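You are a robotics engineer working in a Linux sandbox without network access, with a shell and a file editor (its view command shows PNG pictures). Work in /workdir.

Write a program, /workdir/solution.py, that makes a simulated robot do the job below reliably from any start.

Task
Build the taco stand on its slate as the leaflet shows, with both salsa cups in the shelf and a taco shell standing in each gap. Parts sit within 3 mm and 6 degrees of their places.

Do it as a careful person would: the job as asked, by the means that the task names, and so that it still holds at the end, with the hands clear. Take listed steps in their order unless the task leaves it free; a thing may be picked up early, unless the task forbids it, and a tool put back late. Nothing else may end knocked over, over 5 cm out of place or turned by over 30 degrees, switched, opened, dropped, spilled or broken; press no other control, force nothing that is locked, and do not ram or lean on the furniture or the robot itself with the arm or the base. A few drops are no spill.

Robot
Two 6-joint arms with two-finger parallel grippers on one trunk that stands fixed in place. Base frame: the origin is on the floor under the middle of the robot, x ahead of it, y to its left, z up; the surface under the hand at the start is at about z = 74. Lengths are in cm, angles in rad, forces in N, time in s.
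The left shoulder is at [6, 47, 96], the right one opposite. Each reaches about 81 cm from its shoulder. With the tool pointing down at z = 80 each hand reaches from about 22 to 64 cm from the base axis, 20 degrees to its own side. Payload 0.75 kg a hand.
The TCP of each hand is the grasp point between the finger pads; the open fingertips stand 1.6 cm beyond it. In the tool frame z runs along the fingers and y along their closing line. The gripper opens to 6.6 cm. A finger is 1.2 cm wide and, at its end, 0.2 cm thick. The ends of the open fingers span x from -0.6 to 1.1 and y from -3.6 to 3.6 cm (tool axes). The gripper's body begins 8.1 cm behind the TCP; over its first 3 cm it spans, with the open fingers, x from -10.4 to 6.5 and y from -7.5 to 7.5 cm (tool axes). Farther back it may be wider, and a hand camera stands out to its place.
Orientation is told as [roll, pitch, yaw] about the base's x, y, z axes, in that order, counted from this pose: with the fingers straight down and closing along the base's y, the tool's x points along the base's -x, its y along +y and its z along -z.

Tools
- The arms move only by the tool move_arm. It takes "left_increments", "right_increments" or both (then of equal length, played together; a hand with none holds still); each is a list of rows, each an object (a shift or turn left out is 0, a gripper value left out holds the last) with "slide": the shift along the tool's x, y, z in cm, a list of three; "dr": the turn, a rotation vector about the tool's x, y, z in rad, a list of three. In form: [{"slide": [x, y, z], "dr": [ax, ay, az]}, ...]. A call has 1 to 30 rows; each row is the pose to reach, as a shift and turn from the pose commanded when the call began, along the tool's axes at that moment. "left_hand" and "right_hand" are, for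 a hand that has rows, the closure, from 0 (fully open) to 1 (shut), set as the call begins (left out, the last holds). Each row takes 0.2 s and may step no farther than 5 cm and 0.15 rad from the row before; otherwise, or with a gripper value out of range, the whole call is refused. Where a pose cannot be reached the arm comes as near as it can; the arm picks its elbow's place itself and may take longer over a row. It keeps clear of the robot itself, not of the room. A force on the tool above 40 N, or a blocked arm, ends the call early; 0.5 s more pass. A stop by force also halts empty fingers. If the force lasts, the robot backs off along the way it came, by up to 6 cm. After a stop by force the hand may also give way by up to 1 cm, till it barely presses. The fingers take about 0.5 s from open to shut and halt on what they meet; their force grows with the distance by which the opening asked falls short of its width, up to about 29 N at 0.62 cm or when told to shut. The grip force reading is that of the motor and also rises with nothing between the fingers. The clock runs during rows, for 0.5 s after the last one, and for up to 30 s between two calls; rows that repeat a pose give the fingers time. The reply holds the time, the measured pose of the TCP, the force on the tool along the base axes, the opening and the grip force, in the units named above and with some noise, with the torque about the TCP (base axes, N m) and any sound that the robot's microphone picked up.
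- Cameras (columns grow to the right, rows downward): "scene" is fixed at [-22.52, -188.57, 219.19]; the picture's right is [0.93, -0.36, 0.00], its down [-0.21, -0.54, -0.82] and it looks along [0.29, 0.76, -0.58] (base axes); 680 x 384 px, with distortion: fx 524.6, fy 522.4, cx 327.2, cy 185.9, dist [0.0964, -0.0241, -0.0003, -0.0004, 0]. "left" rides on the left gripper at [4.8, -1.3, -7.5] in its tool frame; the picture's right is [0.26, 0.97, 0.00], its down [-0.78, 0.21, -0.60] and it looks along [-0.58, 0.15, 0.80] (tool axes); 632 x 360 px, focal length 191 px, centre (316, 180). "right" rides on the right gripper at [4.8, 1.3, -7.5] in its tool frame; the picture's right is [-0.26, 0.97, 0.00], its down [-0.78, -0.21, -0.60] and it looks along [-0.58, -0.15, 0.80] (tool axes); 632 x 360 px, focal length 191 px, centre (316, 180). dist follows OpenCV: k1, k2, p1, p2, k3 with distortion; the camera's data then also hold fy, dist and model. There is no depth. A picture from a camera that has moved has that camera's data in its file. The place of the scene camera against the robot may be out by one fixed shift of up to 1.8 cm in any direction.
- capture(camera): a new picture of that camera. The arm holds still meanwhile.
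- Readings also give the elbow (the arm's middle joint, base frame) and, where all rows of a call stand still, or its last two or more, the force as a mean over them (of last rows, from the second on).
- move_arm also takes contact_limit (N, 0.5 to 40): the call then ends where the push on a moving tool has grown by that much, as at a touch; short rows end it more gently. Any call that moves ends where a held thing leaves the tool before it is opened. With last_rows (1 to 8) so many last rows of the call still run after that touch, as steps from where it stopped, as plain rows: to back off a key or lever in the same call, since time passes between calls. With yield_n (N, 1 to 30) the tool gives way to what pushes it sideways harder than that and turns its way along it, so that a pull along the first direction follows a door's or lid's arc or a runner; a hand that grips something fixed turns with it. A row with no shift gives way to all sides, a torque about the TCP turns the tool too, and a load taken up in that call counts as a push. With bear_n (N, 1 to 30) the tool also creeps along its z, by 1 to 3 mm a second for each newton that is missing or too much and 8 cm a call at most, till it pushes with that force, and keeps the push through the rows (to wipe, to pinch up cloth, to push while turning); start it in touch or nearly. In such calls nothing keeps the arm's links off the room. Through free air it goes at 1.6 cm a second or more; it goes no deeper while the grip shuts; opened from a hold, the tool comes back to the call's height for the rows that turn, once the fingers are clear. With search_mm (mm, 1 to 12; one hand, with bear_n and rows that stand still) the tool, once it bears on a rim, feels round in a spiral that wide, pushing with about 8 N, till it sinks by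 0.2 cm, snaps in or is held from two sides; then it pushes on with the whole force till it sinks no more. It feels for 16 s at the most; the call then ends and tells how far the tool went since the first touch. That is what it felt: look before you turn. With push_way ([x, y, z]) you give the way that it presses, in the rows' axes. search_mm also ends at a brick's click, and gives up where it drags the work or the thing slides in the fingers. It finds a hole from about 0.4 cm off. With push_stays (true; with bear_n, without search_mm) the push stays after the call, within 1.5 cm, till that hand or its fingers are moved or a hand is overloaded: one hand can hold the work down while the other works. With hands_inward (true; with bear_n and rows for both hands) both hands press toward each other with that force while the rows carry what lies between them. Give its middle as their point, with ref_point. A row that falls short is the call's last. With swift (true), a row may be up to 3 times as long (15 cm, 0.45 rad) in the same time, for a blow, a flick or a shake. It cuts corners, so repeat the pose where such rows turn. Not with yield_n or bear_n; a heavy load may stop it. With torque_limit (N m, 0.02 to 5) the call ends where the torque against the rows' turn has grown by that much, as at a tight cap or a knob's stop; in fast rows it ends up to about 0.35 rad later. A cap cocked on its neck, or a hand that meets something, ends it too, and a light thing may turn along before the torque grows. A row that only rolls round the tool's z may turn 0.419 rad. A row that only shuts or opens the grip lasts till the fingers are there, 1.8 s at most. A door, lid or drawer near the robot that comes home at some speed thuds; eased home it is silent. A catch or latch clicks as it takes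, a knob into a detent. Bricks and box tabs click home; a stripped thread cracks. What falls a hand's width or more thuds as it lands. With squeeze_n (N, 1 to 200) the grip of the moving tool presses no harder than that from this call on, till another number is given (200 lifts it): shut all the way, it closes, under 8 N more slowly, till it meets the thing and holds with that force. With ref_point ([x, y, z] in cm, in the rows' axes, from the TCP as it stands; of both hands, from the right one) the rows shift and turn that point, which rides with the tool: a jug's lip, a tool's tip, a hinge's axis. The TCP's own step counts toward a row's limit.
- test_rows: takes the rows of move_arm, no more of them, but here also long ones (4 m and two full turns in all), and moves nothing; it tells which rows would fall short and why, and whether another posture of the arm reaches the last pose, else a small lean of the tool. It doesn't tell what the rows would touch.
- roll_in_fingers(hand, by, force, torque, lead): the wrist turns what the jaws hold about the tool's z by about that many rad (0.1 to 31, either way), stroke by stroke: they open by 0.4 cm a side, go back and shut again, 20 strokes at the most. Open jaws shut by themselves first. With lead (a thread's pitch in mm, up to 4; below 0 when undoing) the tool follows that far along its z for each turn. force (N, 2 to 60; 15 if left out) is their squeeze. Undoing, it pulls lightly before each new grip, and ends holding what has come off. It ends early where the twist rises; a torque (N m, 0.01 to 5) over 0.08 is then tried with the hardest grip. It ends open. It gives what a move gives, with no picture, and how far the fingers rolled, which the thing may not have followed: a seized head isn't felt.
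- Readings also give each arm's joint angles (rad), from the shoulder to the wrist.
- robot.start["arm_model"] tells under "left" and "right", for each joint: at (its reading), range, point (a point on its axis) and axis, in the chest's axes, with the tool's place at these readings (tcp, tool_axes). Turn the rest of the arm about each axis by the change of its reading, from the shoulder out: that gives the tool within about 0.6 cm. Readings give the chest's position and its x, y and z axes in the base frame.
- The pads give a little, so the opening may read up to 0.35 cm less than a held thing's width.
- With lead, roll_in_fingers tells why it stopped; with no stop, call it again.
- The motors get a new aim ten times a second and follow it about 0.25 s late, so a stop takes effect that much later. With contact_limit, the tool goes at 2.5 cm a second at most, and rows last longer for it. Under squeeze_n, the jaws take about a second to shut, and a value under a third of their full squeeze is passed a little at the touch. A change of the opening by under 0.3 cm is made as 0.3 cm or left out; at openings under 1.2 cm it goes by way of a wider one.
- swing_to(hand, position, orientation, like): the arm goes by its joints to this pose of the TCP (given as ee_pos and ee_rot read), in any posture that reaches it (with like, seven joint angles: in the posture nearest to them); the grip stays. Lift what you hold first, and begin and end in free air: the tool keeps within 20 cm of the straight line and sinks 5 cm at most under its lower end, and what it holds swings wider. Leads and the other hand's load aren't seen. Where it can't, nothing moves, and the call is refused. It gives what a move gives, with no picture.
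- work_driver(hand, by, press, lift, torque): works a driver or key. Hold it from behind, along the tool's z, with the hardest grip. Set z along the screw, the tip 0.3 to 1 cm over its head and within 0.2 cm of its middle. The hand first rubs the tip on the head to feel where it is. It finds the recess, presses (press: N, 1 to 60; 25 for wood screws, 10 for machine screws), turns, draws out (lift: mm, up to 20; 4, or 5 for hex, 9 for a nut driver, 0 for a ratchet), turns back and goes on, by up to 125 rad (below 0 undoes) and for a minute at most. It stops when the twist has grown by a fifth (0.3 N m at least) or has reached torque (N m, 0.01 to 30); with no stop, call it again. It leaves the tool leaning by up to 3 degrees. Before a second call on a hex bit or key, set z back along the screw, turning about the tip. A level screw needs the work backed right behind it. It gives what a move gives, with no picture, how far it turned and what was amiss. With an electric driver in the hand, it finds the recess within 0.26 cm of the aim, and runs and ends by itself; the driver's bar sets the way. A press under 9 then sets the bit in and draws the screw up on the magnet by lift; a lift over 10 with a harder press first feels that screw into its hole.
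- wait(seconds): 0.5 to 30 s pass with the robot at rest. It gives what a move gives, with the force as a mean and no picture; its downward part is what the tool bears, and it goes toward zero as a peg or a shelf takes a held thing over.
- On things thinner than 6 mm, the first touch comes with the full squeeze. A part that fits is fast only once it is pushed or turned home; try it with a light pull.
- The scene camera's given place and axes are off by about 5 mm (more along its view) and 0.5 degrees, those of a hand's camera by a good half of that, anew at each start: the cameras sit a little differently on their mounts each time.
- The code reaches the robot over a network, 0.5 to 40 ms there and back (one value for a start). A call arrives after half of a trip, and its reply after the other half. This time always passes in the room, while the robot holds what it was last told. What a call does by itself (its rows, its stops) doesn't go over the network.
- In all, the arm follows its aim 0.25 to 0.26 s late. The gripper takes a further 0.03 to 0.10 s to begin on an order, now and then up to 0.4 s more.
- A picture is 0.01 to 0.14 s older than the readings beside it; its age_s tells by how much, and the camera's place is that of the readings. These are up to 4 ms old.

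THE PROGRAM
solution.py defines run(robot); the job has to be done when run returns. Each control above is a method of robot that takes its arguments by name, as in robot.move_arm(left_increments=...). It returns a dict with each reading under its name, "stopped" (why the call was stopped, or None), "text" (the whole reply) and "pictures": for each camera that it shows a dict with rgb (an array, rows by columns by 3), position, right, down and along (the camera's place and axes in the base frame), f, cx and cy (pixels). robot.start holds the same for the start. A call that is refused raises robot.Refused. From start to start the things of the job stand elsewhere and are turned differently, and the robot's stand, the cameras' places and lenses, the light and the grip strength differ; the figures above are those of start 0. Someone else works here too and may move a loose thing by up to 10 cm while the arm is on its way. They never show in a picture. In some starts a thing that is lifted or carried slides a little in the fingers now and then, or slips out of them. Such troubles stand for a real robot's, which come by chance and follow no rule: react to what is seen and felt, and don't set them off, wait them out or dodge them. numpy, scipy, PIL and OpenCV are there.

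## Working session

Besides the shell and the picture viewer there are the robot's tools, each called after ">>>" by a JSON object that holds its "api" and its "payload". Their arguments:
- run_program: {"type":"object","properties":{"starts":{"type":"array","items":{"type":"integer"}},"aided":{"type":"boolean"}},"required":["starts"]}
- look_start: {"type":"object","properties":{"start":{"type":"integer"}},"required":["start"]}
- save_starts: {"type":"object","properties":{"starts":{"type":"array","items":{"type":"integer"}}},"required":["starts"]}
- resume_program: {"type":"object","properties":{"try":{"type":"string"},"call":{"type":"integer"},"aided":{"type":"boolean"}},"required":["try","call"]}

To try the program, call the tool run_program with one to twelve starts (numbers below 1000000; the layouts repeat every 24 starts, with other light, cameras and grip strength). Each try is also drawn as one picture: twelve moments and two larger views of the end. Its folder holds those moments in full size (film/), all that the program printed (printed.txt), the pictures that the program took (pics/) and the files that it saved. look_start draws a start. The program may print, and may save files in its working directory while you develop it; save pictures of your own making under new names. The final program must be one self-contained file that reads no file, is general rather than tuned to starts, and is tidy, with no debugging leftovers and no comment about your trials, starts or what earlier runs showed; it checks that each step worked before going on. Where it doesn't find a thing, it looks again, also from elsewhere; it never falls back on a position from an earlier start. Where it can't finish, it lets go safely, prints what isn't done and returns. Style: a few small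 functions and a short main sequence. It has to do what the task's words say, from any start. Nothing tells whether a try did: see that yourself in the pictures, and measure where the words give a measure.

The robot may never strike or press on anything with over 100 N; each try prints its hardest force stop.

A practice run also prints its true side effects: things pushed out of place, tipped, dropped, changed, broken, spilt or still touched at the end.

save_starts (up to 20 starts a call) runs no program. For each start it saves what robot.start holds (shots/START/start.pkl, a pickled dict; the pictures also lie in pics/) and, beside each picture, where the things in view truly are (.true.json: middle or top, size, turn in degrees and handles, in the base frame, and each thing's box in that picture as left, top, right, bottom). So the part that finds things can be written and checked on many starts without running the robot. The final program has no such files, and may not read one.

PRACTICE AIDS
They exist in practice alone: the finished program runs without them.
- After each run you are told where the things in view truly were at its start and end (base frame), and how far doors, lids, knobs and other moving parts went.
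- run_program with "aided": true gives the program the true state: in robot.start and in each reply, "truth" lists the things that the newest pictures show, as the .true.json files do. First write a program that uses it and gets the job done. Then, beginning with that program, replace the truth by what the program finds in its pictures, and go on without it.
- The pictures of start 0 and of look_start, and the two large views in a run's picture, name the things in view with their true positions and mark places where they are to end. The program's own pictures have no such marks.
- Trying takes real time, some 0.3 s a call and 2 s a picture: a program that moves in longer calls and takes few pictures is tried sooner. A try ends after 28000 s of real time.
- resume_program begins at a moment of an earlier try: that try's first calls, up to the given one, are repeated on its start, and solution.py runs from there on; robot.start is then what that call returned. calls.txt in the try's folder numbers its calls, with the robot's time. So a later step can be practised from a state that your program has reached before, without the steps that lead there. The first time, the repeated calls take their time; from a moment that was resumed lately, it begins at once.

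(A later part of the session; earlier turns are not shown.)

```bash
cd /workdir && cat src/a_geometry.py src/b_models.py
```

```text
"""Builds the taco stand: rails, dividers, shelf, salsa cups and taco shells.

The hand cameras are matched against models of the parts. One Kalman filter holds the places
of the parts and the errors of both arms, so every picture refines both. Each part is picked,
passed to the other hand where the reach asks for it, lined up under both cameras, set in,
and checked. Lengths are in cm, angles in rad, poses are 4 x 4 matrices.
"""
from collections import defaultdict, namedtuple
from itertools import islice, product

import cv2
import numpy as np
from scipy.spatial import ConvexHull, cKDTree
from scipy.spatial.transform import Rotation

DEG = np.pi / 180
EYE = np.eye(4)


class Trouble(Exception):
    """A step did not work out."""


# ---------------------------------------------------------------- poses

def shift(x=0.0, y=0.0, z=0.0):
    T = np.eye(4)
    T[:3, 3] = x, y, z
    return T


def turn(axis, angle):
    i, j = {"x": (1, 2), "y": (2, 0), "z": (0, 1)}[axis]
    T = np.eye(4)
    T[i, i] = T[j, j] = np.cos(angle)
    T[j, i] = np.sin(angle)
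    T[i, j] = -T[j, i]
    return T


def pose_of(axes, point):
    T = shift(*point)
    T[:3, :3] = Rotation.from_matrix(axes).as_matrix()
    return T


def inverse(T):
    out = np.eye(4)
    out[:3, :3] = T[:3, :3].T
    out[:3, 3] = -T[:3, :3].T @ T[:3, 3]
    return out


def apply(T, points):
    return points @ T[:3, :3].T + T[:3, 3]


def from_twist(twist):
    T = shift(*twist[:3])
    T[:3, :3] = cv2.Rodrigues(np.array(twist[3:], float))[0]
    return T


def to_twist(T):
    return np.r_[T[:3, 3], Rotation.from_matrix(T[:3, :3]).as_rotvec()]


def adjoint(T):
    """Takes a twist in the frame T to the frame in which T is given."""
    A = np.zeros((6, 6))
    A[:3, :3] = A[3:, 3:] = T[:3, :3]
    A[:3, 3:] = np.cross(T[:3, 3], T[:3, :3].T).T
    return A


def blend(A, B, share):
    return A @ from_twist(share * to_twist(inverse(A) @ B))


def norm(vectors):
    return np.linalg.norm(vectors, axis=-1)


def unit(vectors):
    return vectors / (norm(vectors)[..., None] + 1e-12)


def angle_between(A, B):
    return norm(to_twist(inverse(A) @ B)[3:])


def distance_between(A, B):
    return norm(A[:3, 3] - B[:3, 3])


def spread(x, y, z, about_x, about_y, about_z):
    """A pose covariance from standard deviations in cm and degrees."""
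    return np.diag(np.square([x, y, z, about_x * DEG, about_y * DEG, about_z * DEG]))


# ---------------------------------------------------------------- solids

class Prism:
    """An outline with holes, drawn out along z. Its paint is the brightness of top and side faces,
    then red and blue against green, all as logarithms of the ratio to the table."""

    def __init__(self, loops, low, high, paint, frame=EYE):
        self.loops = [np.array(loop, float) for loop in loops]
        self.paint, self.frame = np.array(paint), frame
        self.low = np.r_[self.loops[0].min(0) - 1e-3, low]
        self.high = np.r_[self.loops[0].max(0) + 1e-3, high]
        self.corners = np.concatenate(self.loops)
        self.sides = np.concatenate([np.roll(loop, -1, 0) - loop for loop in self.loops])
        self.normals = unit(np.c_[self.sides[:, 1], -self.sides[:, 0], np.zeros(len(self.sides))])

    def edges(self):
        """Rows of: both ends of an edge and the normals of its two faces."""
        count = len(self.corners)
        before = np.concatenate([np.roll(n, 1, 0) for n in np.split(self.normals, np.cumsum(list(map(len, self.loops)))[:-1])])
        a0, b0, a1, b1 = (apply(self.frame, np.c_[xy, np.full(count, z)])
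                          for z in (self.low[2], self.high[2]) for xy in (self.corners, self.corners + self.sides))
        side, before, up = (n @ self.frame[:3, :3].T for n in (self.normals, before, np.tile([0, 0, 1.0], (count, 1))))
        return np.concatenate([np.stack(e, 1) for e in ((a0, b0, side, -up), (a1, b1, side, up), (a0, a1, side, before))])

    def points(self, step):
        """Points on the edges and the flat faces."""
        lines = [np.linspace(a, b, int(norm(b - a) / step) + 2)[:-1] for a, b in self.edges()[:, :2]]
        grid = np.array(list(product(*(np.arange(a + step, b, 1.5 * step) for a, b in zip(self.low[:2], self.high[:2])))))
        inside = [p for p in grid if sum(cv2.pointPolygonTest(loop.astype(np.float32), tuple(p), False) > 0
                                         for loop in self.loops) == 1]
        faces = [apply(self.frame, np.array([[*p, z] for p in inside]).reshape(-1, 3)) for z in (self.low[2], self.high[2])]
        return np.concatenate(lines + faces)

    def hit(self, T, origin, rays):
        """Which rays meet the prism, how far away, and how much the face there looks upward."""
        T = T @ self.frame
        start, rays = apply(inverse(T), origin), rays @ T[:3, :3] + 1e-10
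        t0, t1 = (self.low - start) / rays, (self.high - start) / rays
        enter, leave = np.minimum(t0, t1).max(1).clip(0), np.maximum(t0, t1).min(1)
        index = np.flatnonzero(enter < leave)
        if not len(index):
            return index, enter[index], enter[index]
        rays, enter, offset = rays[index], enter[index], self.corners - start[:2]
        across = rays[:, :1] * self.sides[:, 1] - rays[:, 1:2] * self.sides[:, 0] + 1e-14
        t = (offset[:, 0] * self.sides[:, 1] - offset[:, 1] * self.sides[:, 0]) / across
        along = (offset[:, 0] * rays[:, 1:2] - offset[:, 1] * rays[:, :1]) / across
        crossed = (along >= 0) & (along < 1) & (t > enter[:, None])
        on_cap = crossed.sum(1) % 2 == 1
        t = np.where(crossed, t, np.inf)
        distance = np.where(on_cap, enter, t.min(1))
        upward = np.where(on_cap, -np.sign(rays[:, 2]) * T[2, 2], (self.normals @ T[2, :3])[t.argmin(1)])
        met = distance <= leave[index]
        return index[met], distance[met], upward[met]


class Hull:
    """The convex hull of some corners."""

    def __init__(self, corners):
        self.corners = np.array(corners, float)
        hull = ConvexHull(self.corners)
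        self.planes = np.unique(hull.equations.round(6), axis=0)
        pairs = np.unique(np.sort(hull.simplices[:, [0, 1, 1, 2, 0, 2]].reshape(-1, 2)), axis=0)
        self.points = np.concatenate([np.linspace(a, b, int(norm(b - a)) + 2) for a, b in self.corners[pairs]])

    def distance(self, points):
        return (points @ self.planes[:, :3].T + self.planes[:, 3]).max(1)

    def entry(self, T, origin, rays, margin):
        """How far each ray goes till it meets the hull, grown by the margin."""
        height = self.planes[:, :3] @ apply(inverse(T), origin) + self.planes[:, 3] - margin
        slope = rays @ T[:3, :3] @ self.planes[:, :3].T + 1e-10
        t = -height / slope
        enter, leave = np.where(slope < 0, t, 0).max(1), np.where(slope > 0, t, np.inf).min(1)
        return np.where(enter < leave, enter, np.inf)


def rectangle(half_x, half_y, x=0.0, y=0.0):
    return np.array([[-1, -1], [1, -1], [1, 1], [-1, 1]]) * [half_x, half_y] + [x, y]


def circle(radius, x=0.0):
    angle = np.arange(24) * 15 * DEG
    return np.c_[x + radius * np.cos(angle), radius * np.sin(angle)]


def arch(half_width, foot, top, power=2.0):
    angle = np.linspace(0, np.pi, 25)
    x, z = np.sign(np.cos(angle)) * abs(np.cos(angle)) ** (2 / power), abs(np.sin(angle)) ** (2 / power)
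    return list(zip(half_width * x, foot + (top - foot) * z))


def notch(x, half_width, mouth, depth, chamfer):
    """A chamfered slot in an outline: cut upward and run through to the right, or downward and to the left."""
    way = np.sign(depth)
    half = [(half_width + chamfer, mouth), (half_width, mouth + way * chamfer), (half_width, mouth + depth)]
    return [(x - way * w, z) for w, z in half] + [(x + way * w, z) for w, z in half[::-1]]


def box(xs, ys, zs):
    return list(product(xs, ys, zs))


# ---------------------------------------------------------------- the parts
# Each has its origin in the middle of its foot and x along its length.

TABLE_Z = 74.0
SLATE_TOP, GROOVE_DEPTH, GROOVE_Y = 1.6, 0.8, 2.2
RAIL_TOP, TAB_X, TAB_TOP = 3.4, 10.8, 4.2
SLOTS = -12.75 + 4.5 * np.arange(5)
SLOT_DEPTH = 1.3
HOLE_X = 5.35
SHELL_FOOT, SHELL_HEIGHT, SHELL_LEAN = 0.93, 6.15, 0.13
UPRIGHT = turn("x", 90 * DEG)
WOOD = (-0.7, -1.2, 0.17, -0.25)


def slate_solids():
    grooves = [rectangle(14.1, 0.45, y=y)[::-1] for y in (-GROOVE_Y, GROOVE_Y)]
    return [Prism([rectangle(16, 8.5)] + grooves, 0, SLATE_TOP, (-0.39, -1.4, -0.06, 0.15)),
            Prism([rectangle(15, 4)], 0.1, SLATE_TOP - GROOVE_DEPTH, (-1.5, -1.5, -0.06, 0.15))]


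def rail_solids():
    tab = [(TAB_X + 1.2, RAIL_TOP), (TAB_X + 1.2, TAB_TOP - 0.2), (TAB_X + 1.0, TAB_TOP),
           (TAB_X - 1.0, TAB_TOP), (TAB_X - 1.2, TAB_TOP - 0.2), (TAB_X - 1.2, RAIL_TOP)]
    slots = [p for x in SLOTS[::-1] for p in notch(x, 0.36, RAIL_TOP, -SLOT_DEPTH, 0.2)]
    outline = [(-14, 0.2), (-13.8, 0), (13.8, 0), (14, 0.2), (14, RAIL_TOP)] + tab + slots + [(-14, RAIL_TOP)]
    return [Prism([outline], -0.4, 0.4, (-0.17, -0.85, 0.22, -0.3), UPRIGHT)]


def divider_solids():
    notches = [p for x in (-GROOVE_Y, GROOVE_Y) for p in notch(x, 0.46, 0, SLOT_DEPTH, 0.22)]
    outline = [(-5.6, 0)] + notches + [(5.6, 0)] + arch(5.6, 1.2, 6.8)
    return [Prism([outline], -0.3, 0.3, (-0.5, -1.0, -0.55, -0.32), UPRIGHT)]


def shelf_solids():
    holes = [loop[::-1] for s in (-1, 1) for loop in (rectangle(0.45, 1.27, s * GROOVE_Y), circle(2.1, s * HOLE_X))]
    return [Prism([rectangle(8, 2.8)] + holes, 0, 0.8, (-0.92, -1.5, 0.88, 0.03))]


def cup_solids():
    wall = [Prism([circle(1.66 + 0.13 * k)], 1.6 * k, 1.6 * (k + 1), (-0.1, -0.1, -0.03, 0.04)) for k in range(3)]
    return wall + [Prism([circle(2.09), circle(1.86)[::-1]], 4.8, 5, (0.15, 0.05, -0.04, 0.08)),
                   Prism([circle(1.87)], 4.9, 4.97, (-0.4, -0.4, -0.06, 0.12))]


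def shell_solids():
    paint = (-0.3, -0.68, 0.2, -0.55)
    wall = [(-6.38, 0), (6.38, 0)] + arch(6.38, 1.3, SHELL_HEIGHT / np.cos(SHELL_LEAN), 1.76)
    stand = shift(y=-SHELL_FOOT) @ turn("x", 90 * DEG + SHELL_LEAN)
    return [Prism([wall], -0.18, 0, paint, turn("z", angle) @ stand) for angle in (0, np.pi)] + [
        Prism([rectangle(6.38, SHELL_FOOT - 0.1)], 0, 0.18, (-0.68, -0.68, 0.2, -0.55))]


def rack_solids(half_x, half_y, bar_x):
    return [Prism([rectangle(half_x, half_y)], 0, 0.6, WOOD)] + [
        Prism([rectangle(0.5, half_y, x)], 0.6, 1.7, WOOD) for x in (-bar_x, bar_x)]


def rest_solids():
    return [Prism([rectangle(0.58, 3.6, x)], 0, 1.2, (-0.4, -1.0, 0.17, -0.25)) for x in (-1, 1)]


def leaflet_solids():
    return [Prism([rectangle(21, 15.1, y=15.1)], -0.4, 0, (0, 0, -0.05, 0.13), turn("x", 61 * DEG))]


class Shape:
    def __init__(self, solids):
        self.solids = solids
        self.edges = np.concatenate([solid.edges() for solid in solids])
        points = np.concatenate([solid.points(0.5) for solid in solids])
        self.points = points[np.unique((points / 0.35).round(), axis=0, return_index=True)[1]]
        self.corners = np.array(box(*zip(points.min(0), points.max(0))))
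        self.middle = self.corners.mean(0)
        self.radius = norm(self.corners[0] - self.middle)
        self.hull = Hull(self.corners)


SHAPES = {kind: Shape(solids) for kind, solids in {
    "slate": slate_solids(), "rail": rail_solids(), "divider": divider_solids(), "shelf": shelf_solids(),
    "cup": cup_solids(), "shell": shell_solids(), "rail rack": rack_solids(9, 3.7, 7.5),
    "divider rack": rack_solids(5, 9.2, 4.1), "shelf rest": rest_solids(), "leaflet": leaflet_solids()}.items()}

COUNTS = {"rail": 2, "divider": 5, "shelf": 1, "cup": 2, "shell": 4}
STOCK = {"rail rack": ("rail", [shift(0, y, 0.6) for y in (-2.1, 2.1)]),
         "divider rack": ("divider", [shift(0, 3.8 * k, 0.6) for k in range(-2, 3)]),
         "shelf rest": ("shelf", [shift(z=1.2)])}


# ---------------------------------------------------------------- the robot

SHOULDERS = {"left": np.array([6, 47, 96.0]), "right": np.array([6, -47, 96.0])}
ELBOW, FOREARM, WRIST_TO_TCP = (5.955, 0, 30), 30.0, 19.97
UPPER_ARM, UPPER_BEND = np.hypot(ELBOW[0], ELBOW[2]), np.arctan2(ELBOW[0], ELBOW[2])
JOINT_LOW = np.array([-2.9, -1.7, UPPER_BEND + 0.24, -2.9, 0.22, -2.9])
JOINT_HIGH = np.array([2.9, 1.17, 2.9, 2.9, 2.1, 2.9])
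JOINT_AXES = (2, 1, 1, 2, 1, 2)
TOOL_DOWN = turn("y", np.pi)
FULL_OPENING = 6.6
FINGER_TIP = np.array([0.33, 0, 1.73])
FINGER_END = box((-0.15, 0.82), (0, 0.24), (1.73,)) + [
    (-2.05, 0.53, -3.6), (1.7, 0.53, -3.6), (-1.7, 2.52, -3.6), (1.9, 2.52, -3.6)]
FINGER = [Hull(FINGER_END), Hull(FINGER_END[4:] + box((-2.6, 2.6), (0.55, 2.55), (-4.8, -5.8)) + box((-1.5, 1.5), (0.55, 2.55), (-8.1,)))]
PALM = [Hull(box((-2.4, 2.4), (-7.5, 7.5), (-8.1, -12.5))), Hull(box((-10.5, -2), (-2.4, 2.4), (-9.5, -15))),
        Hull(box((2, 6.5), (-2.6, 2.6), (-7.6, -11))), Hull(box((-3, 3), (-3.5, 3.5), (-12.5, -23)))]
FOREARM_HULL = Hull(box((-3.5, 3.5), (-3.5, 3.5), (-3, FOREARM)))
DECK = Hull(box((0, 18), (-70, 70), (75, 83.5)))
MOUNTS = {side: turn("z", way * 14.82 * DEG) @ shift(5, 0, -7.4) @ turn("y", -36.65 * DEG) @ turn("z", 90 * DEG)
          for side, way in (("left", -1), ("right", 1))}
FOCAL, CENTRE, PICTURE = 191.2, np.array([315.5, 179.5]), np.array([632, 360])


def link_frames(side, joints):
    """The frame of each link; the last one is the tool's."""
    steps = [shift(*SHOULDERS[side]), EYE, shift(*ELBOW), shift(z=FOREARM), EYE, shift(z=WRIST_TO_TCP)]
    frames = [EYE]
    for step, axis, angle in zip(steps, JOINT_AXES, joints):
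        frames.append(frames[-1] @ step @ turn("xyz"[axis], angle))
    return frames[1:]


def solve_joints(side, tool):
    """The joint angles for a tool pose, with a straight arm where it lies too far away."""
    wrist = tool[:3, 3] - WRIST_TO_TCP * tool[:3, 2] - SHOULDERS[side]
    bend = np.arccos(np.clip((wrist @ wrist - UPPER_ARM ** 2 - FOREARM ** 2) / (2 * UPPER_ARM * FOREARM), -1, 1))
    waist = np.arctan2(wrist[1], wrist[0])
    lift = (np.arctan2(np.hypot(*wrist[:2]), wrist[2]) - UPPER_BEND
            - np.arctan2(FOREARM * np.sin(bend), UPPER_ARM + FOREARM * np.cos(bend)))
    M = (turn("z", waist) @ turn("y", lift + bend + UPPER_BEND)).T @ tool
    return np.array([waist, lift, bend + UPPER_BEND, np.arctan2(M[1, 2], M[0, 2]),
                     np.arccos(np.clip(M[2, 2], -1, 1)), np.arctan2(M[2, 1], -M[2, 0])])


def joint_lags(side, joints):
    """How far the command runs ahead of each joint: to bear the arm's weight, and to beat friction."""
    links = np.array(link_frames(side, joints))
    at, axes = links[:, :3, 3], links[range(6), :3, JOINT_AXES]
    gripper = at[3] + links[5, :3, :3] @ [-0.6, 0, 8]
    moments = [0.775 * at[2] + 0.375 * at[3] + 0.85 * gripper - 2 * at[1], 0.85 * (gripper - at[3])]
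    shoulder, wrist = 0.0981 * np.sum(np.cross(moments, [0, 0, -1]) * axes[[1, 3]], 1)
    return (np.array([0, 0.13 - 0.18 * shoulder, 0, -1.13 * wrist, 0, 0]) * DEG,
            np.array([0.12, 0.56 + 0.08 * shoulder, 0.33, 0.16, 0.14, 0.16]) * DEG)


def finger_frames(opening):
    return [np.diag([1, way, 1, 1.0]) @ shift(y=opening / 2) for way in (1, -1)]


def gripper_hulls(tool, opening):
    return ([(hull, tool @ frame) for frame in finger_frames(opening) for hull in FINGER]
            + [(hull, tool) for hull in PALM])


def tool_reading(reply, side):
    return shift(*reply[side + "_ee_pos"]) @ pose_of(
        Rotation.from_euler("xyz", reply[side + "_ee_rot"]).as_matrix(), (0, 0, 0)) @ TOOL_DOWN


def camera_reading(picture):
    return pose_of(np.c_[picture["right"], picture["down"], picture["along"]], picture["position"])
```

```bash
cd /workdir && cat src/c_world.py src/d_vision.py
```

```text
# ---------------------------------------------------------------- what is known about the room

class Frame:
    """An uncertain pose that rides on a parent frame. It takes six places in the world's covariance."""

    def __init__(self, world, parent, local, doubt):
        self.world, self.block = world, slice(len(world.cov), len(world.cov) + 6)
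        world.cov = np.pad(world.cov, (0, 6))
        world.frames.append(self)
        self.reset(parent, local, doubt)

    def reset(self, parent, local, doubt):
        self.parent, self.local = parent, local
        self.world.cov[self.block] = self.world.cov[:, self.block] = 0
        self.loosen(doubt)

    def attach(self, parent, doubt):
        self.reset(parent, (inverse(parent.pose()) if parent else EYE) @ self.pose(), doubt)

    def loosen(self, doubt):
        self.world.cov[self.block, self.block] += doubt

    def fade(self, keep, doubt):
        self.local = blend(EYE, self.local, keep)
        self.world.cov[self.block] *= keep
        self.world.cov[:, self.block] *= keep
        self.loosen((1 - keep ** 2) * doubt)

    def pose(self):
        return self.parent.pose() @ self.local if self.parent else self.local

    def motions(self):
        return adjoint(self.pose())

    def jacobian(self):
        J = self.parent.jacobian() if self.parent else np.zeros((6, len(self.world.cov)))
        J[:, self.block] = self.motions()
        return J

    def correct(self, step):
        self.local = self.local @ from_twist(step)


class Linkage(Frame):
    """An arm's six joints: what they read, and by how much they truly differ from that."""

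    def __init__(self, world, base, side, doubt):
        super().__init__(world, base, EYE, doubt)
        self.side, self.reading, self.offsets = side, np.zeros(6), np.zeros(6)

    def links(self, joints=None):
        joints = self.reading if joints is None else joints
        return [self.parent.pose() @ frame for frame in link_frames(self.side, joints + self.offsets)]

    def pose(self):
        return self.links()[-1]

    def motions(self):
        links = np.array(self.links())
        axes = links[range(6), :3, JOINT_AXES]
        return np.c_[np.cross(links[:, :3, 3], axes), axes].T

    def correct(self, step):
        self.offsets = self.offsets + step


class Thing(Frame):
    def __init__(self, world, kind, parent, local, doubt):
        super().__init__(world, parent, local, doubt)
        self.kind, self.shape = kind, SHAPES[kind]
        world.things.append(self)

    def body(self):
        return self.shape, self.pose()

    def points(self):
        return apply(self.pose(), self.shape.points)


class World:
    def __init__(self):
        self.cov, self.frames, self.things, self.hands = np.zeros((0, 0)), [], [], []

    def all(self, kind):
        return [thing for thing in self.things if thing.kind == kind]

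    def relation(self, frame, other):
        """How the frame moves against the other one with each unknown, and the covariance of that."""
        G = adjoint(inverse(frame.pose())) @ (frame.jacobian() - other.jacobian())
        return G, G @ self.cov @ G.T

    def absorb(self, G, doubt, twist, information):
        """Kalman update with a relation that was found to be off by the twist."""
        cross = self.cov @ G.T
        step = cross @ np.linalg.solve(doubt, twist)
        self.cov -= cross @ np.linalg.solve(np.eye(6) + information @ doubt, information) @ cross.T
        self.cov = (self.cov + self.cov.T) / 2
        for frame in self.frames:
            frame.correct(step[frame.block])


# ---------------------------------------------------------------- matching models to a picture

Edges = namedtuple("Edges", "points pixels normals contrast")
Match = namedtuple("Match", "twist information quality count")
TO_PAINT = np.array([[0, 1, 0], [1, -1, 0], [0, -1, 1.0]])
CHROMA_WEIGHT = np.array([1, 2.5, 2.5])
MODEL_DOUBT = spread(0.015, 0.015, 0.015, 0.08, 0.08, 0.08)
GROUP_DOUBT = spread(0.15, 0.15, 0.15, 1, 1, 1)
GOOD_MATCH = defaultdict(lambda: 0.42, cup=0.3, rail=0.3, slate=0.47)


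def project(camera, points):
    local = apply(inverse(camera), points)
    return CENTRE + FOCAL * local[..., :2] / local[..., 2:].clip(0.5)


def rays_through(camera, pixels):
    return unit(np.c_[(pixels - CENTRE) / FOCAL, np.ones(len(pixels))] @ camera[:3, :3].T)


def in_picture(pixels, border=3):
    return np.all((pixels > border) & (pixels < PICTURE - 1 - border), -1)


def cast(bodies, origin, rays):
    """The distance to the first of the bodies along each ray, and the paint seen there."""
    nearest, paint = np.full(len(rays), np.inf), np.zeros((len(rays), 3))
    for shape, T in bodies:
        towards = apply(T, shape.middle) - origin
        near = np.flatnonzero(towards @ towards - (rays @ towards) ** 2 < shape.radius ** 2)
        for solid in shape.solids if len(near) else []:
            index, distance, upward = solid.hit(T, origin, rays[near])
            closer = distance < nearest[near[index]]
            index = near[index[closer]]
            top, side = solid.paint[:2]
            nearest[index], paint[index] = distance[closer], solid.paint[1:]
            paint[index, 0] += (top - side) * upward[closer].clip(0)
    return nearest, paint


def robot_distance(hulls, origin, rays):
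    return np.min([hull.entry(T, origin, rays, margin) for hull, T, margin in hulls], 0)


def outline_points(shape, T, origin, most):
    """Evenly spread points on those edges of a body that may show, with the edges' directions."""
    ends, faces = apply(T, shape.edges[:, :2]), shape.edges[:, 2:] @ T[:3, :3].T
    facing = np.sum((origin - ends[:, :1]) * faces, 2) > 0
    ends = ends[facing.any(1) & ((np.sum(faces[:, 0] * faces[:, 1], 1) < 0.9) | ~facing.all(1))]
    sizes = np.r_[0, np.cumsum(FOCAL * norm(unit(ends[:, 1] - origin) - unit(ends[:, 0] - origin)))]
    place = np.interp(np.arange(1, sizes[-1], max(2.5, sizes[-1] / most)), sizes, np.arange(len(sizes)))
    ends = ends[place.astype(int)]
    return ends[:, 0] + (place % 1)[:, None] * (ends[:, 1] - ends[:, 0]), unit(ends[:, 1] - ends[:, 0])


def visible_edges(camera, targets, bodies, hulls):
    """Where the camera should see edges of the targets, and the change of paint across them."""
    origin = camera[:3, 3]
    points, ways = map(np.concatenate, zip(*(outline_points(*body, origin, 900 / len(targets) ** 0.5) for body in targets)))
    pixels = project(camera, points)
    keep = in_picture(pixels) & ((points - origin) @ camera[:3, 2] > 1)
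    points, ways, pixels = points[keep], ways[keep], pixels[keep]
    rays = unit(points - origin)
    keep = np.minimum(cast(bodies, origin, rays)[0], robot_distance(hulls, origin, rays)) > norm(points - origin) - 0.05
    points, ways, pixels = points[keep], ways[keep], pixels[keep]
    normals = unit(project(camera, points + 0.01 * ways) - pixels)[:, ::-1] * [1, -1]
    sides = [cast(bodies, origin, rays_through(camera, pixels + way * 0.8 * normals))[1] for way in (1, -1)]
    contrast = (sides[0] - sides[1]) * CHROMA_WEIGHT
    return Edges(*(values[norm(contrast) > 0.15] for values in (points, pixels, normals, contrast)))


def edge_jacobian(camera, frame, edges):
    """How far each edge moves along its normal, in pixels, with a twist of the frame."""
    local = apply(inverse(camera), edges.points)
    slope = np.c_[edges.normals, -np.sum(edges.normals * local[:, :2], 1) / local[:, 2]] * FOCAL / local[:, 2:]
    slope = slope @ camera[:3, :3].T @ frame[:3, :3]
    return np.c_[slope, np.cross(apply(inverse(frame), edges.points), slope)]


def edge_response(rgb, edges, reach):
    """Across each edge in half pixels: the strength of the expected change of paint, and a score from 0 to 1."""
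    line = edges.pixels[:, None] + edges.normals[:, None] * np.arange(-reach - 1, reach + 1.1, 0.5)[:, None]
    beside = edges.normals[:, None, ::-1] * [1, -1]
    colour = sum(cv2.remap(rgb, (line + k * beside).astype(np.float32), None, cv2.INTER_LINEAR,
                           borderMode=cv2.BORDER_REPLICATE) for k in (-1, 0, 1)) / 3
    change = (colour[:, 4:] - colour[:, :-4]) / (cv2.blur(colour, (13, 1))[:, 2:-2] + 6) @ TO_PAINT.T * CHROMA_WEIGHT
    strength = np.sum(change * unit(edges.contrast)[:, None], 2).clip(0)
    agreement = strength ** 2 / (np.sum(change ** 2, 2) + 1e-4)
    return strength, strength / (strength + 0.08 + 0.05 * norm(edges.contrast)[:, None]) * agreement


def coarse_step(rgb, edges, J, twist, doubt, leeway, blur):
    """Searches widely for the twist that brings most edges onto matching ones in the picture."""
    reach = int(min(4 * blur + 2, 45))
    score = cv2.GaussianBlur(edge_response(rgb, edges, reach)[1], (0, 1), blur / 2 + 0.6)
    random, mean, strictness = np.random.default_rng(0), np.zeros(6), np.linalg.inv(doubt)
    for _ in range(6):
        steps = mean + random.standard_normal((700, 6)) @ np.linalg.cholesky(leeway).T
        columns = np.clip(np.rint(2 * (steps @ J.T + reach)).astype(int), 0, 4 * reach)
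        unlikely = np.sum((twist + steps) @ strictness * (twist + steps), 1)
        best = steps[np.argsort(0.002 * unlikely - score[np.arange(len(J)), columns].mean(1))[:50]]
        mean, leeway = best.mean(0), 1.3 * np.cov(best.T) + 0.02 * leeway
    return mean


def fine_step(rgb, edges, J, twist, doubt):
    """Least squares onto the nearest matching edges."""
    strength, score = edge_response(rgb, edges, 4)
    before, here, after = strength[:, :-2], strength[:, 1:-1], strength[:, 2:]
    places = np.arange(-3.5, 3.6, 0.5) + 0.25 * ((before - after) / (before - 2 * here + after - 1e-9)).clip(-1, 1)
    peaks = score[:, 1:-1] * ((here >= before) & (here > after))
    step, strictness, rows = np.zeros(6), np.linalg.inv(doubt), np.arange(len(J))
    for width in (2.0, 1.5, 1.0, 1.0, 1.0):
        weights = peaks * np.exp(-0.5 * ((places - (J @ step)[:, None]) / width) ** 2)
        weight, place = weights.max(1), places[rows, weights.argmax(1)]
        information = J.T @ (J * weight[:, None])
        step = np.linalg.solve(information + strictness, J.T @ (weight * place) - strictness @ twist)
    return step, information, np.average(weight, weights=norm(edges.contrast).clip(0, 1) ** 2)


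def match_edges(rgb, camera, frame, doubt, edges_after):
    """Finds the twist of a frame that fits the picture; edges_after(motion) gives the edges that ride with it."""
    twist, leeway, found = np.zeros(6), doubt, None
    for _ in range(7):
        moved = frame @ from_twist(twist)
        edges = edges_after(moved @ inverse(frame))
        if len(edges.points) < 15:
            return None
        edges = Edges(*(values[::len(edges.points) // 300 + 1] for values in edges))
        J = edge_jacobian(camera, moved, edges)
        blur = np.sqrt(np.mean(np.sum(J @ leeway * J, 1)))
        if blur > 1.3 and not found:
            step = coarse_step(rgb, edges, J, twist, doubt, leeway, blur)
            leeway = np.linalg.inv(np.linalg.inv(leeway) + J.T @ J / len(J) * 40 / blur ** 2)
            twist = to_twist(from_twist(twist) @ from_twist(step))
            continue
        step, information, quality = fine_step(rgb, edges, J, twist, doubt)
        twist = to_twist(from_twist(twist) @ from_twist(step))
        found = Match(twist, information, quality, len(J))
        if np.std(J @ step) < 0.4:
            break
    return found


class View:
    """A picture of a hand camera, with the readings of both arms at its time."""

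    def __init__(self, hand, picture):
        self.hand, self.world, self.rgb = hand, hand.world, picture["rgb"].astype(np.float32)
        hand.assume(solve_joints(hand.side, camera_reading(picture) @ inverse(MOUNTS[hand.side])), hand.opening)
        self.readings = [(h, h.joints, h.opening) for h in self.world.hands]
        self.matches = {}
        self.recall()

    def recall(self):
        for hand, joints, opening in self.readings:
            hand.assume(joints, opening)
        self.settle()
        return self

    def settle(self):
        self.camera = self.hand.camera.pose()
        self.hulls = [(hull, T, 0.12) for hull, T in self.hand.hulls()[:4]] + [
            (hull, T, 0.4) for hand in self.world.hands if hand is not self.hand for hull, T in hand.hulls()]

    def match(self, frame, targets, others, doubt):
        def edges_after(motion):
            moved = [(shape, motion @ T) for shape, T in targets]
            return visible_edges(self.camera, moved, moved + others, self.hulls)
        return match_edges(self.rgb, self.camera, frame, doubt, edges_after)

    def refine(self, things, model_doubt):
        """Matches things that move with the first of them, and takes a good match into the world."""
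        G, doubt = self.world.relation(things[0], self.hand.camera)
        others = [thing.body() for thing in self.world.things if thing not in things]
        found = self.match(things[0].pose(), [thing.body() for thing in things], others, doubt + model_doubt)
        if found and found.quality > GOOD_MATCH[things[-1].kind]:
            self.world.absorb(G, doubt + model_doubt, found.twist, found.information)
            self.settle()
        return found

    def study(self, things=None):
        """Goes through the things in view, the surest and largest first."""
        def rank(thing):
            doubt = self.world.relation(thing, self.hand.camera)[1]
            seen = in_picture(project(self.camera, thing.points()[::20])).mean()
            return -seen * thing.shape.radius / np.sqrt(np.trace(doubt[:3, :3]) + 25 * np.trace(doubt[3:, 3:]))
        for thing in sorted(things or [thing for thing in self.world.things if thing.kind != "leaflet"], key=rank):
            riders = [other for other in self.world.things if other.parent is thing]
            if riders and np.trace(self.world.relation(thing, self.hand.camera)[1]) > 0.2:
                self.refine([thing] + riders, GROUP_DOUBT)
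            self.matches[thing] = self.refine([thing], MODEL_DOUBT)
        return self

    def shows(self, thing):
        found = self.matches.get(thing)
        return bool(found and found.quality > GOOD_MATCH[thing.kind])

    def find_fingers(self):
        """Finds how the camera sits on its mount, from the outline of the fingers."""
        tool = self.hand.tool.pose()

        def edges_after(motion):
            parts = []
            for frame in finger_frames(self.hand.opening):
                corners = apply(motion @ tool @ frame, FINGER[0].corners)
                pixels = project(self.camera, corners)
                ring = ConvexHull(pixels).vertices
                for a, b in zip(ring, np.roll(ring, -1)):
                    tip, root = sorted((a, b))
                    if tip < 4 and norm(pixels[a] - pixels[b]) > 8:
                        points = corners[tip] + np.linspace(0.1, 0.7, 20 if root >= 4 else 6)[:, None] * (corners[root] - corners[tip])
                        outward = unit(pixels[b] - pixels[a])[::-1] * [1, -1]
                        parts.append((points, project(self.camera, points), np.tile(outward, (len(points), 1)),
                                      np.tile([1.0, 0, 0], (len(points), 1))))
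            return Edges(*map(np.concatenate, zip(*parts)))
        G, doubt = self.world.relation(self.hand.tool, self.hand.camera)
        found = match_edges(self.rgb, self.camera, tool, doubt + MODEL_DOUBT, edges_after)
        if found and found.quality > 0.5:
            self.world.absorb(G, doubt + MODEL_DOUBT, found.twist, found.information)
            self.settle()
        return found
```

```bash
cd /workdir && cat src/e_hand.py src/f_find.py
```

```text
# ---------------------------------------------------------------- moving an arm

JOINT_DOUBT = np.diag(np.square(np.array([1.2, 1.2, 1.2, 2.0, 1.5, 2.0]) * DEG))
BASE_DOUBT = spread(0.3, 0.3, 0.3, 0.3, 0.3, 0.2)
POSTURE_DOUBT = spread(0.12, 0.12, 0.1, 0.3, 0.3, 0.3)
MOUNT_DOUBT = spread(0.3, 0.3, 0.3, 0.3, 0.3, 0.3)
PLAY_DOUBT = spread(0.02, 0.02, 0.02, 0.05, 0.05, 0.05)


class Room:
    """What a hand has to keep clear of."""

    def __init__(self, things, hulls=()):
        self.hulls = [(DECK, EYE), *hulls]
        self.clouds = [apply(T, hull.points) for hull, T in self.hulls] + [thing.points() for thing in things]
        self.low, self.high = (np.array([end(cloud, 0) for cloud in self.clouds]) for end in (np.min, np.max))

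    def clearance(self, hulls, least=2.5):
        for hull, T in hulls:
            corners = apply(T, hull.corners)
            least = min(least, corners[:, 2].min() - TABLE_Z)
            reach = max(least, 0)
            for k in np.flatnonzero(np.all((self.low < corners.max(0) + reach) & (self.high > corners.min(0) - reach), 1)):
                least = min(least, hull.distance(apply(inverse(T), self.clouds[k])).min())
                if k < len(self.hulls):
                    least = min(least, self.hulls[k][0].distance(apply(inverse(self.hulls[k][1]), corners)).min())
        return least


class Hand:
    """One arm. It is steered joint by joint, with a lead that makes up for friction and sag."""

    def __init__(self, robot, world, side):
        self.robot, self.world, self.side, self.load = robot, world, side, None
        base = Frame(world, None, shift(*SHOULDERS[side]), BASE_DOUBT)
        floor = Frame(world, base, shift(*-SHOULDERS[side]), np.zeros((6, 6)))
        self.linkage = Linkage(world, floor, side, JOINT_DOUBT)
        self.tool = Frame(world, self.linkage, EYE, POSTURE_DOUBT)
        self.camera = Frame(world, self.tool, MOUNTS[side], MOUNT_DOUBT)
        self.home = shift(33, 0.8 * SHOULDERS[side][1], 102) @ turn("y", -0.3) @ TOOL_DOWN
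        self.read(robot.start)
        self.command, self.bias = self.joints.copy(), np.zeros(6)
        self.command[1] = np.pi - self.command[2] - self.command[4]
        world.hands.append(self)

    @property
    def joints(self):
        return self.linkage.reading

    @property
    def other(self):
        return next(hand for hand in self.world.hands if hand is not self)

    def read(self, reply):
        self.assume(solve_joints(self.side, tool_reading(reply, self.side)), reply[self.side + "_gripper_width"])
        self.reply = reply
        self.force = np.array(reply[self.side + "_wrist_force"])

    def assume(self, joints, opening):
        """Takes on new readings. What was learnt about the last posture fades with the way moved."""
        self.tool.fade(np.exp(-norm(joints - self.joints) / 0.5), POSTURE_DOUBT)
        self.linkage.reading, self.opening = joints, opening

    def solve(self, tool):
        nominal = inverse(self.linkage.parent.pose()) @ tool @ inverse(self.tool.local)
        return solve_joints(self.side, nominal) - self.linkage.offsets

    def tool_at(self, joints):
        return self.linkage.links(joints)[-1] @ self.tool.local

    def strain(self, tool, slack=0.08):
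        """Grows as a pose comes near the ends of the joints' ranges, and is infinite without that much slack."""
        joints = self.solve(tool)
        room = np.minimum(joints - JOINT_LOW, JOINT_HIGH - joints)
        return np.sum((1 - room / [0.3, 0.3, 0.65, 0.4, 0.35, 0.4]).clip(0) ** 2) * 2 if room.min() > slack else np.inf

    def within_reach(self, tool):
        """The pose, drawn in toward the shoulder if need be."""
        inward = unit((SHOULDERS[self.side] - tool[:3, 3]) * [1, 1, 0])
        while self.solve(tool)[2] < JOINT_LOW[2] + 0.05:
            tool = shift(*0.3 * inward) @ tool
        return tool

    def hulls(self, joints=None, opening=None):
        links = self.linkage.links(joints)
        opening = self.opening if opening is None else opening
        return gripper_hulls(links[-1] @ self.tool.local, opening) + [(FOREARM_HULL, links[2])]

    def bulk(self, joints=None):
        """The hulls of the arm and of what it holds."""
        return self.hulls(joints) + ([(self.load.shape.hull, self.tool_at(joints) @ self.load.local)] if self.load else [])

    def send(self, commands, **options):
        """Plays joint commands as rows, thirty to a call."""
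        for first in range(0, len(commands), 30):
            origin = inverse(link_frames(self.side, self.command)[-1])
            twists = [to_twist(origin @ link_frames(self.side, c)[-1]) for c in commands[first:first + 30]]
            rows = [{"slide": t[:3].tolist(), "dr": t[3:].tolist()} for t in twists]
            reply = self.robot.move_arm(**{self.side + "_increments": rows}, **options)
            self.command = commands[first:first + 30][-1]
            for hand in self.world.hands:
                hand.read(reply)
            if reply["stopped"] or norm(self.command - self.joints) > 0.25:
                self.command = self.led(self.joints, 0)
                raise Trouble(f"the {self.side} arm was stopped: {reply['stopped']}")

    def led(self, joints, ways):
        """The command that brings the joints there, coming from these directions."""
        sag, friction = joint_lags(self.side, joints)
        return joints + self.bias + sag + ways * friction

    def rows_between(self, start, end, step):
        ends = [link_frames(self.side, joints)[-1] for joints in np.linspace(start, end, 5)]
        twists = np.array([to_twist(inverse(a) @ b) for a, b in zip(ends, ends[1:])])
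        count = 4.2 * max(norm(twists[:, :3]).max() / step, norm(twists[:, 3:]).max() / min(0.14, 0.1 * step))
        return list(np.linspace(start, end, int(count) + 2)[1:])

    def follow(self, path, step, free=True):
        """Goes through joint waypoints in rows of at most `step` cm. In free air it ends at ease, so as not to creep."""
        ways, last, commands = np.zeros(6), self.joints, [self.command]
        for joints in path:
            moving = abs(joints - last) > 0.04 * DEG
            ways, start, last = np.where(moving, np.sign(joints - last), ways), last, np.where(moving, joints, last)
            rows = self.rows_between(self.led(start, ways), self.led(last, ways), step)
            commands += self.rows_between(commands[-1], rows[0], 4.5) + rows[1:]
        if step > 0.5 and len(rows) > 1:
            commands[-1:] = [rows[-2] + share * (rows[-1] - rows[-2]) for share in (0.6, 0.9, 1)]
        self.send(commands[1:] + ([commands[-1]] * 2 + [self.led(last, 0)] if free else []))
        if free:
            self.bias += 0.25 * np.clip(last - self.joints, -0.5 * DEG, 0.5 * DEG) * abs(ways)

    def glide(self, poses, step=1.0, free=True):
        """Moves the tool in straight lines."""
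        path, start = [], self.tool.pose()
        for goal in poses:
            count = int(distance_between(start, goal) / 2) + 1
            path += [self.solve(blend(start, goal, (k + 1) / count)) for k in range(count)]
            start = goal
        if np.any((np.array(path) < JOINT_LOW - 0.08) | (np.array(path) > JOINT_HIGH + 0.06)):
            raise Trouble(f"the {self.side} arm cannot reach there")
        self.follow(path, step, free)

    def nudged(self, joints, points, offset):
        """Joints that shift these points by a small offset without the shoulder's lift, which sticks the most."""
        motions = self.linkage.motions()[:, [0, 2, 3, 4, 5]]
        J = np.concatenate([adjoint(shift(*-point))[:3] @ motions for point in points])
        return joints + np.insert(np.linalg.solve(J.T @ J + 2 * np.eye(5), J.T @ np.tile(offset, len(points))), 1, 0)

    def settle(self, goal, tolerance, step=1.0):
        for _ in range(4):
            self.glide([goal], step)
            if distance_between(self.tool.pose(), goal) + 6 * angle_between(self.tool.pose(), goal) < tolerance:
                return

    def ease(self):
        self.send(self.rows_between(self.command, self.led(self.joints, 0), 2))

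    def grip(self, opening, squeeze=200):
        self.send([self.command] * (6 if opening == 0 else 1), squeeze_n=squeeze,
                  **{self.side + "_hand": float(np.clip(1 - opening / FULL_OPENING, 0, 1))})

    def passable(self, room, route):
        """Whether the arm keeps its distance along a route. Near its ends less will do."""
        path = [route[0]] + [row for a, b in zip(route, route[1:]) for row in self.rows_between(a, b, 2.0)]
        first, last = (0.75 * room.clearance(self.bulk(joints)) - 0.1 for joints in (path[0], path[-1]))
        order = sorted(range(len(path)), key=lambda k: (k % 4, k))
        return all(room.clearance(self.bulk(path[k])) > min(1.8, first + 0.3 * k, last + 0.3 * (len(path) - 1 - k)) for k in order)

    def routes(self, goal):
        start, end = self.tool.pose(), self.solve(goal)
        yield [end]
        for height in (4, 9, 15):
            over = [self.solve(self.within_reach(shift(z=height) @ pose)) for pose in (start, goal)]
            yield from ([over[0], end], [over[1], end], [*over, end], [over[0], self.solve(self.home), over[1], end])
        random = np.random.default_rng(0)
        for _ in range(60):
            yield [(self.joints + end) / 2 + random.normal([0, -0.3, 0.2, 0, 0, 0], 0.35), end]

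    def travel(self, goal):
        """Takes the tool to a far goal by a way that is free."""
        if distance_between(self.tool.pose(), goal) < 1.5 and angle_between(self.tool.pose(), goal) < 0.05:
            return
        loads = [hand.load for hand in self.world.hands]
        room = Room([thing for thing in self.world.things if thing not in loads], self.other.bulk())
        for route in self.routes(goal):
            if np.all((np.array(route) > JOINT_LOW) & (np.array(route) < JOINT_HIGH)) and self.passable(room, [self.joints] + route):
                return self.follow(route, 2.5 if self.load else 3.5)
        raise Trouble(f"the {self.side} arm has no free way")

    def photograph(self):
        return View(self, self.robot.capture(camera=self.side)["pictures"][self.side])

    def aimed(self, eye, target, roll=0.0):
        """The tool pose in which the camera at `eye` sees the target clear of the fingers."""
        ahead = unit(np.subtract(target, eye))
        level = unit(np.array([ahead[0] + 0.5, ahead[1], 0]))
        right = unit(np.cross(level + [0, 0, 1], ahead))
        camera = pose_of(np.c_[right, np.cross(ahead, right), ahead], eye) @ turn("z", roll) @ turn("x", -30 * DEG)
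        return camera @ inverse(self.camera.local)


# ---------------------------------------------------------------- finding things on the table

CELL = 0.5
GRID = np.stack(np.meshgrid(np.arange(18, 86, CELL), np.arange(-70, 52, CELL)), -1)
CHROMAS = {"table": (0, 0), "grey": (-0.06, 0.14), "wood": (0.2, -0.27), "green": (-0.5, -0.38),
           "red": (0.8, 0.06), "yellow": (0.23, -0.62)}
COLOURS = {"slate": "grey", "leaflet": "grey", "rail": "wood", "divider": "green", "shelf": "red",
           "shell": "yellow", "cup": "hollow"}
SEARCH_DOUBT = spread(0.7, 0.7, 0.1, 0.5, 0.5, 5)


def colour_maps(view):
    """For each colour, where the picture shows it (1), does not (0), or shows the robot (nan)."""
    pixels = np.mgrid[2:PICTURE[1]:4, 2:PICTURE[0]:4][::-1].reshape(2, -1).T
    origin, rays = view.camera[:3, 3], rays_through(view.camera, pixels)
    free = np.isinf(robot_distance([(hull, T, margin + 0.2) for hull, T, margin in view.hulls], origin, rays))
    ground = origin + rays * (origin[2] - TABLE_Z) / (-rays[:, 2:]).clip(0.01)
    on_table = free & np.all(abs(ground[:, :2] - [44, -8]) < [23, 56], 1)
    paint = np.log(cv2.blur(view.rgb, (2, 2)) + 4) @ TO_PAINT.T
    paint -= np.median(paint[pixels[on_table, 1], pixels[on_table, 0]], 0) if on_table.any() else 0
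    nearest = np.argmin([norm(paint[..., 1:] - chroma) for chroma in CHROMAS.values()], 0)
    maps = {colour: nearest == k for k, colour in enumerate(CHROMAS)}
    dip = cv2.morphologyEx(paint[..., 0], cv2.MORPH_BLACKHAT, np.ones((41, 41)))
    maps["hollow"] = (dip / 0.35).clip(0, 1) * (paint[..., 2] / 0.04).clip(0, 1)
    free, inside = (mask.reshape(PICTURE[1] // 4, -1).repeat(4, 0).repeat(4, 1) for mask in (free, ground[:, 1] > -68))
    maps["wood"] &= inside
    return {colour: np.where(free, found, np.nan).astype(np.float32) for colour, found in maps.items()}


class Survey:
    """Several views, in which things are sought by colour and then confirmed by their edges."""

    def __init__(self, views):
        self.views, self.world = views, views[0].world
        self.maps = [colour_maps(view.recall()) for view in views]

    def layer(self, colour, z):
        """The share of the views in which each cell at this height shows the colour, unless a known thing is there."""
        points = np.dstack([GRID, np.full(GRID.shape[:2], z)])
        seen = np.array([cv2.remap(maps[colour], project(view.camera, points).astype(np.float32), None,
                                   cv2.INTER_NEAREST, borderValue=np.nan) for view, maps in zip(self.views, self.maps)])
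        known = np.concatenate([np.zeros((1, 3))] + [thing.points() for thing in self.world.things])
        vacant = np.isinf(cKDTree(known).query(points, distance_upper_bound=1.8 if colour == "hollow" else 0.6)[0])
        return vacant * np.nansum(seen, 0) / (np.isfinite(seen).sum(0) + 0.3)

    def candidates(self, colour, points, heights):
        """Places, best first, where these points show the colour and their surroundings do not."""
        yaws, size = np.arange(0, 360, 6) * DEG, int(norm(points[:, :2]).max() / CELL) + 6
        scores = np.zeros((len(yaws), *GRID.shape[:2]))
        for height in heights:
            layer = self.layer(colour, TABLE_Z + height)
            for score, yaw in zip(scores, yaws):
                cells = np.rint(apply(turn("z", yaw), points[abs(points[:, 2] - height) < 0.45]) / CELL).astype(int) + size
                inside = np.zeros((2 * size + 1, 2 * size + 1))
                inside[cells[:, 1], cells[:, 0]] = 1
                near, far = (cv2.dilate(inside, cv2.getStructuringElement(cv2.MORPH_ELLIPSE, (k, k))) for k in (3, 9))
                score += cv2.filter2D(layer, -1, inside / inside.sum() - (far - near) / (far - near).sum(),
                                      borderType=cv2.BORDER_CONSTANT) / len(heights)
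        while scores.max() > 0.1:
            k, row, column = np.unravel_index(scores.argmax(), scores.shape)
            yield shift(*GRID[row, column], TABLE_Z) @ turn("z", yaws[k])
            scores[:, norm(GRID - GRID[row, column]) < 2.5] = 0

    def confirm(self, pose, members, doubt):
        """Fits the members (shape and place within the pose) in the three views that show most of them."""
        others = [thing.body() for thing in self.world.things]

        def shown(view):
            bodies = [(shape, pose @ local) for shape, local in members]
            edges = visible_edges(view.camera, bodies, bodies + others, view.hulls)
            return len(edges.points) / norm(view.camera[:3, 3] - pose[:3, 3])
        fits = []
        for view in sorted(self.views, key=shown)[:-4:-1]:
            found = view.match(pose, [(shape, pose @ local) for shape, local in members], others, doubt)
            if found:
                fits.append((found.quality, found.count, pose @ from_twist(found.twist)))
        if not fits:
            return 0, pose
        return np.average([fit[0] for fit in fits], weights=[fit[1] for fit in fits]), max(fits, key=lambda fit: fit[0] * fit[1])[2]

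    def seek(self, kind, places=(EYE,), support=None, doubt=SEARCH_DOUBT):
        """The best fitting pose for parts of this kind at these places within it, or None."""
        members = [(SHAPES[kind], place) for place in places] + ([(SHAPES[support], EYE)] if support else [])
        points = np.concatenate([apply(place, SHAPES[kind].points) for place in places])
        top = points[:, 2].max()
        heights = [top - 0.1] if kind in ("slate", "shelf", "cup") else [0.45 * top, 0.8 * top]
        taken = [apply(thing.pose(), thing.shape.middle) for thing in self.world.all(kind)]
        fits = []
        for pose in islice(self.candidates(COLOURS[kind], points, heights), 14):
            for way in (0, np.pi) if kind == "rail" else (0,):
                quality, found = self.confirm(pose @ turn("z", way), members, doubt)
                if all(norm(apply(found @ places[0], SHAPES[kind].middle) - other) > 2.5 for other in taken):
                    fits.append((quality / GOOD_MATCH[kind], found))
            if len(fits) > 1 and max(fit[0] for fit in fits) > 1.25:
                break
        quality, pose = max(fits, key=lambda fit: fit[0], default=(0, None))
        return pose if quality > 1.05 else None

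    def study(self):
        for view in self.views:
            view.recall().study()
        for view in self.views:
            view.recall()


def upright(pose):
    """The same place and heading, standing on the table."""
    return shift(*pose[:2, 3], TABLE_Z) @ turn("z", np.arctan2(pose[1, 0], pose[0, 0]))


def take_stock(survey):
    """Adds to the world what it still lacks, and tells what could not be found."""
    world, standing = survey.world, spread(0.7, 0.7, 0.02, 0.05, 0.05, 4)
    if not world.all("slate"):
        pose = survey.seek("slate", doubt=spread(2, 2, 1, 2, 2, 6))
        if pose is None:
            return ["slate"]
        Thing(world, "slate", None, upright(pose) @ turn("z", np.pi * (pose[1, 0] > 0)), 6 * standing)
        survey.study()
        find_leaflet(survey)
    for rack, (kind, places) in STOCK.items():
        pose = None if world.all(kind) else survey.seek(kind, places, rack)
        if pose is not None:
            support = Thing(world, rack, None, upright(pose), standing)
            for place in places:
                Thing(world, kind, support, place, spread(0.1, 0.05, 0.02, 1, 0.2, 0.3))
            survey.study()
    for kind in ("shell", "cup"):
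        while len(world.all(kind)) < COUNTS[kind] and (pose := survey.seek(kind)) is not None:
            Thing(world, kind, None, upright(pose), standing)
    survey.study()
    return [kind for kind in COUNTS if len(world.all(kind)) < COUNTS[kind]]


def find_leaflet(survey):
    """The leaflet is only an obstacle. Its foot is the line where white begins above the bare table."""
    white, bare = survey.layer("grey", TABLE_Z + 1.5), survey.layer("table", TABLE_Z)
    along = np.linspace(-21, 21, 43)

    def share(layer, origins, yaw, xs, y):
        cells = (origins[:, None] + apply(turn("z", yaw), np.c_[xs, np.full(len(xs), y), 0 * xs])[:, :2] - GRID[0, 0]) / CELL
        return cv2.remap(layer, cells.astype(np.float32), None, cv2.INTER_LINEAR).mean(1)
    slate = survey.world.all("slate")[0].pose()
    origins = GRID[::2, ::2].reshape(-1, 2)
    origins = origins[(origins - slate[:2, 3]) @ slate[:2, 1] > 8]
    yaws = np.arange(-130, -49, 4) * DEG
    scores = np.array([share(white, origins, yaw, along, 1.5) + share(white, origins, yaw, along, 4)
                       - share(white, origins, yaw, along, -1) + share(bare, origins, yaw, along, -1)
                       + 0.3 * share(bare, origins, yaw, np.array([-24, -23, 23, 24.0]), 0.5) for yaw in yaws])
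    k, index = np.unravel_index(scores.argmax(), scores.shape)
    return Thing(survey.world, "leaflet", None, shift(*origins[index], TABLE_Z) @ turn("z", yaws[k]), np.zeros((6, 6)))
```

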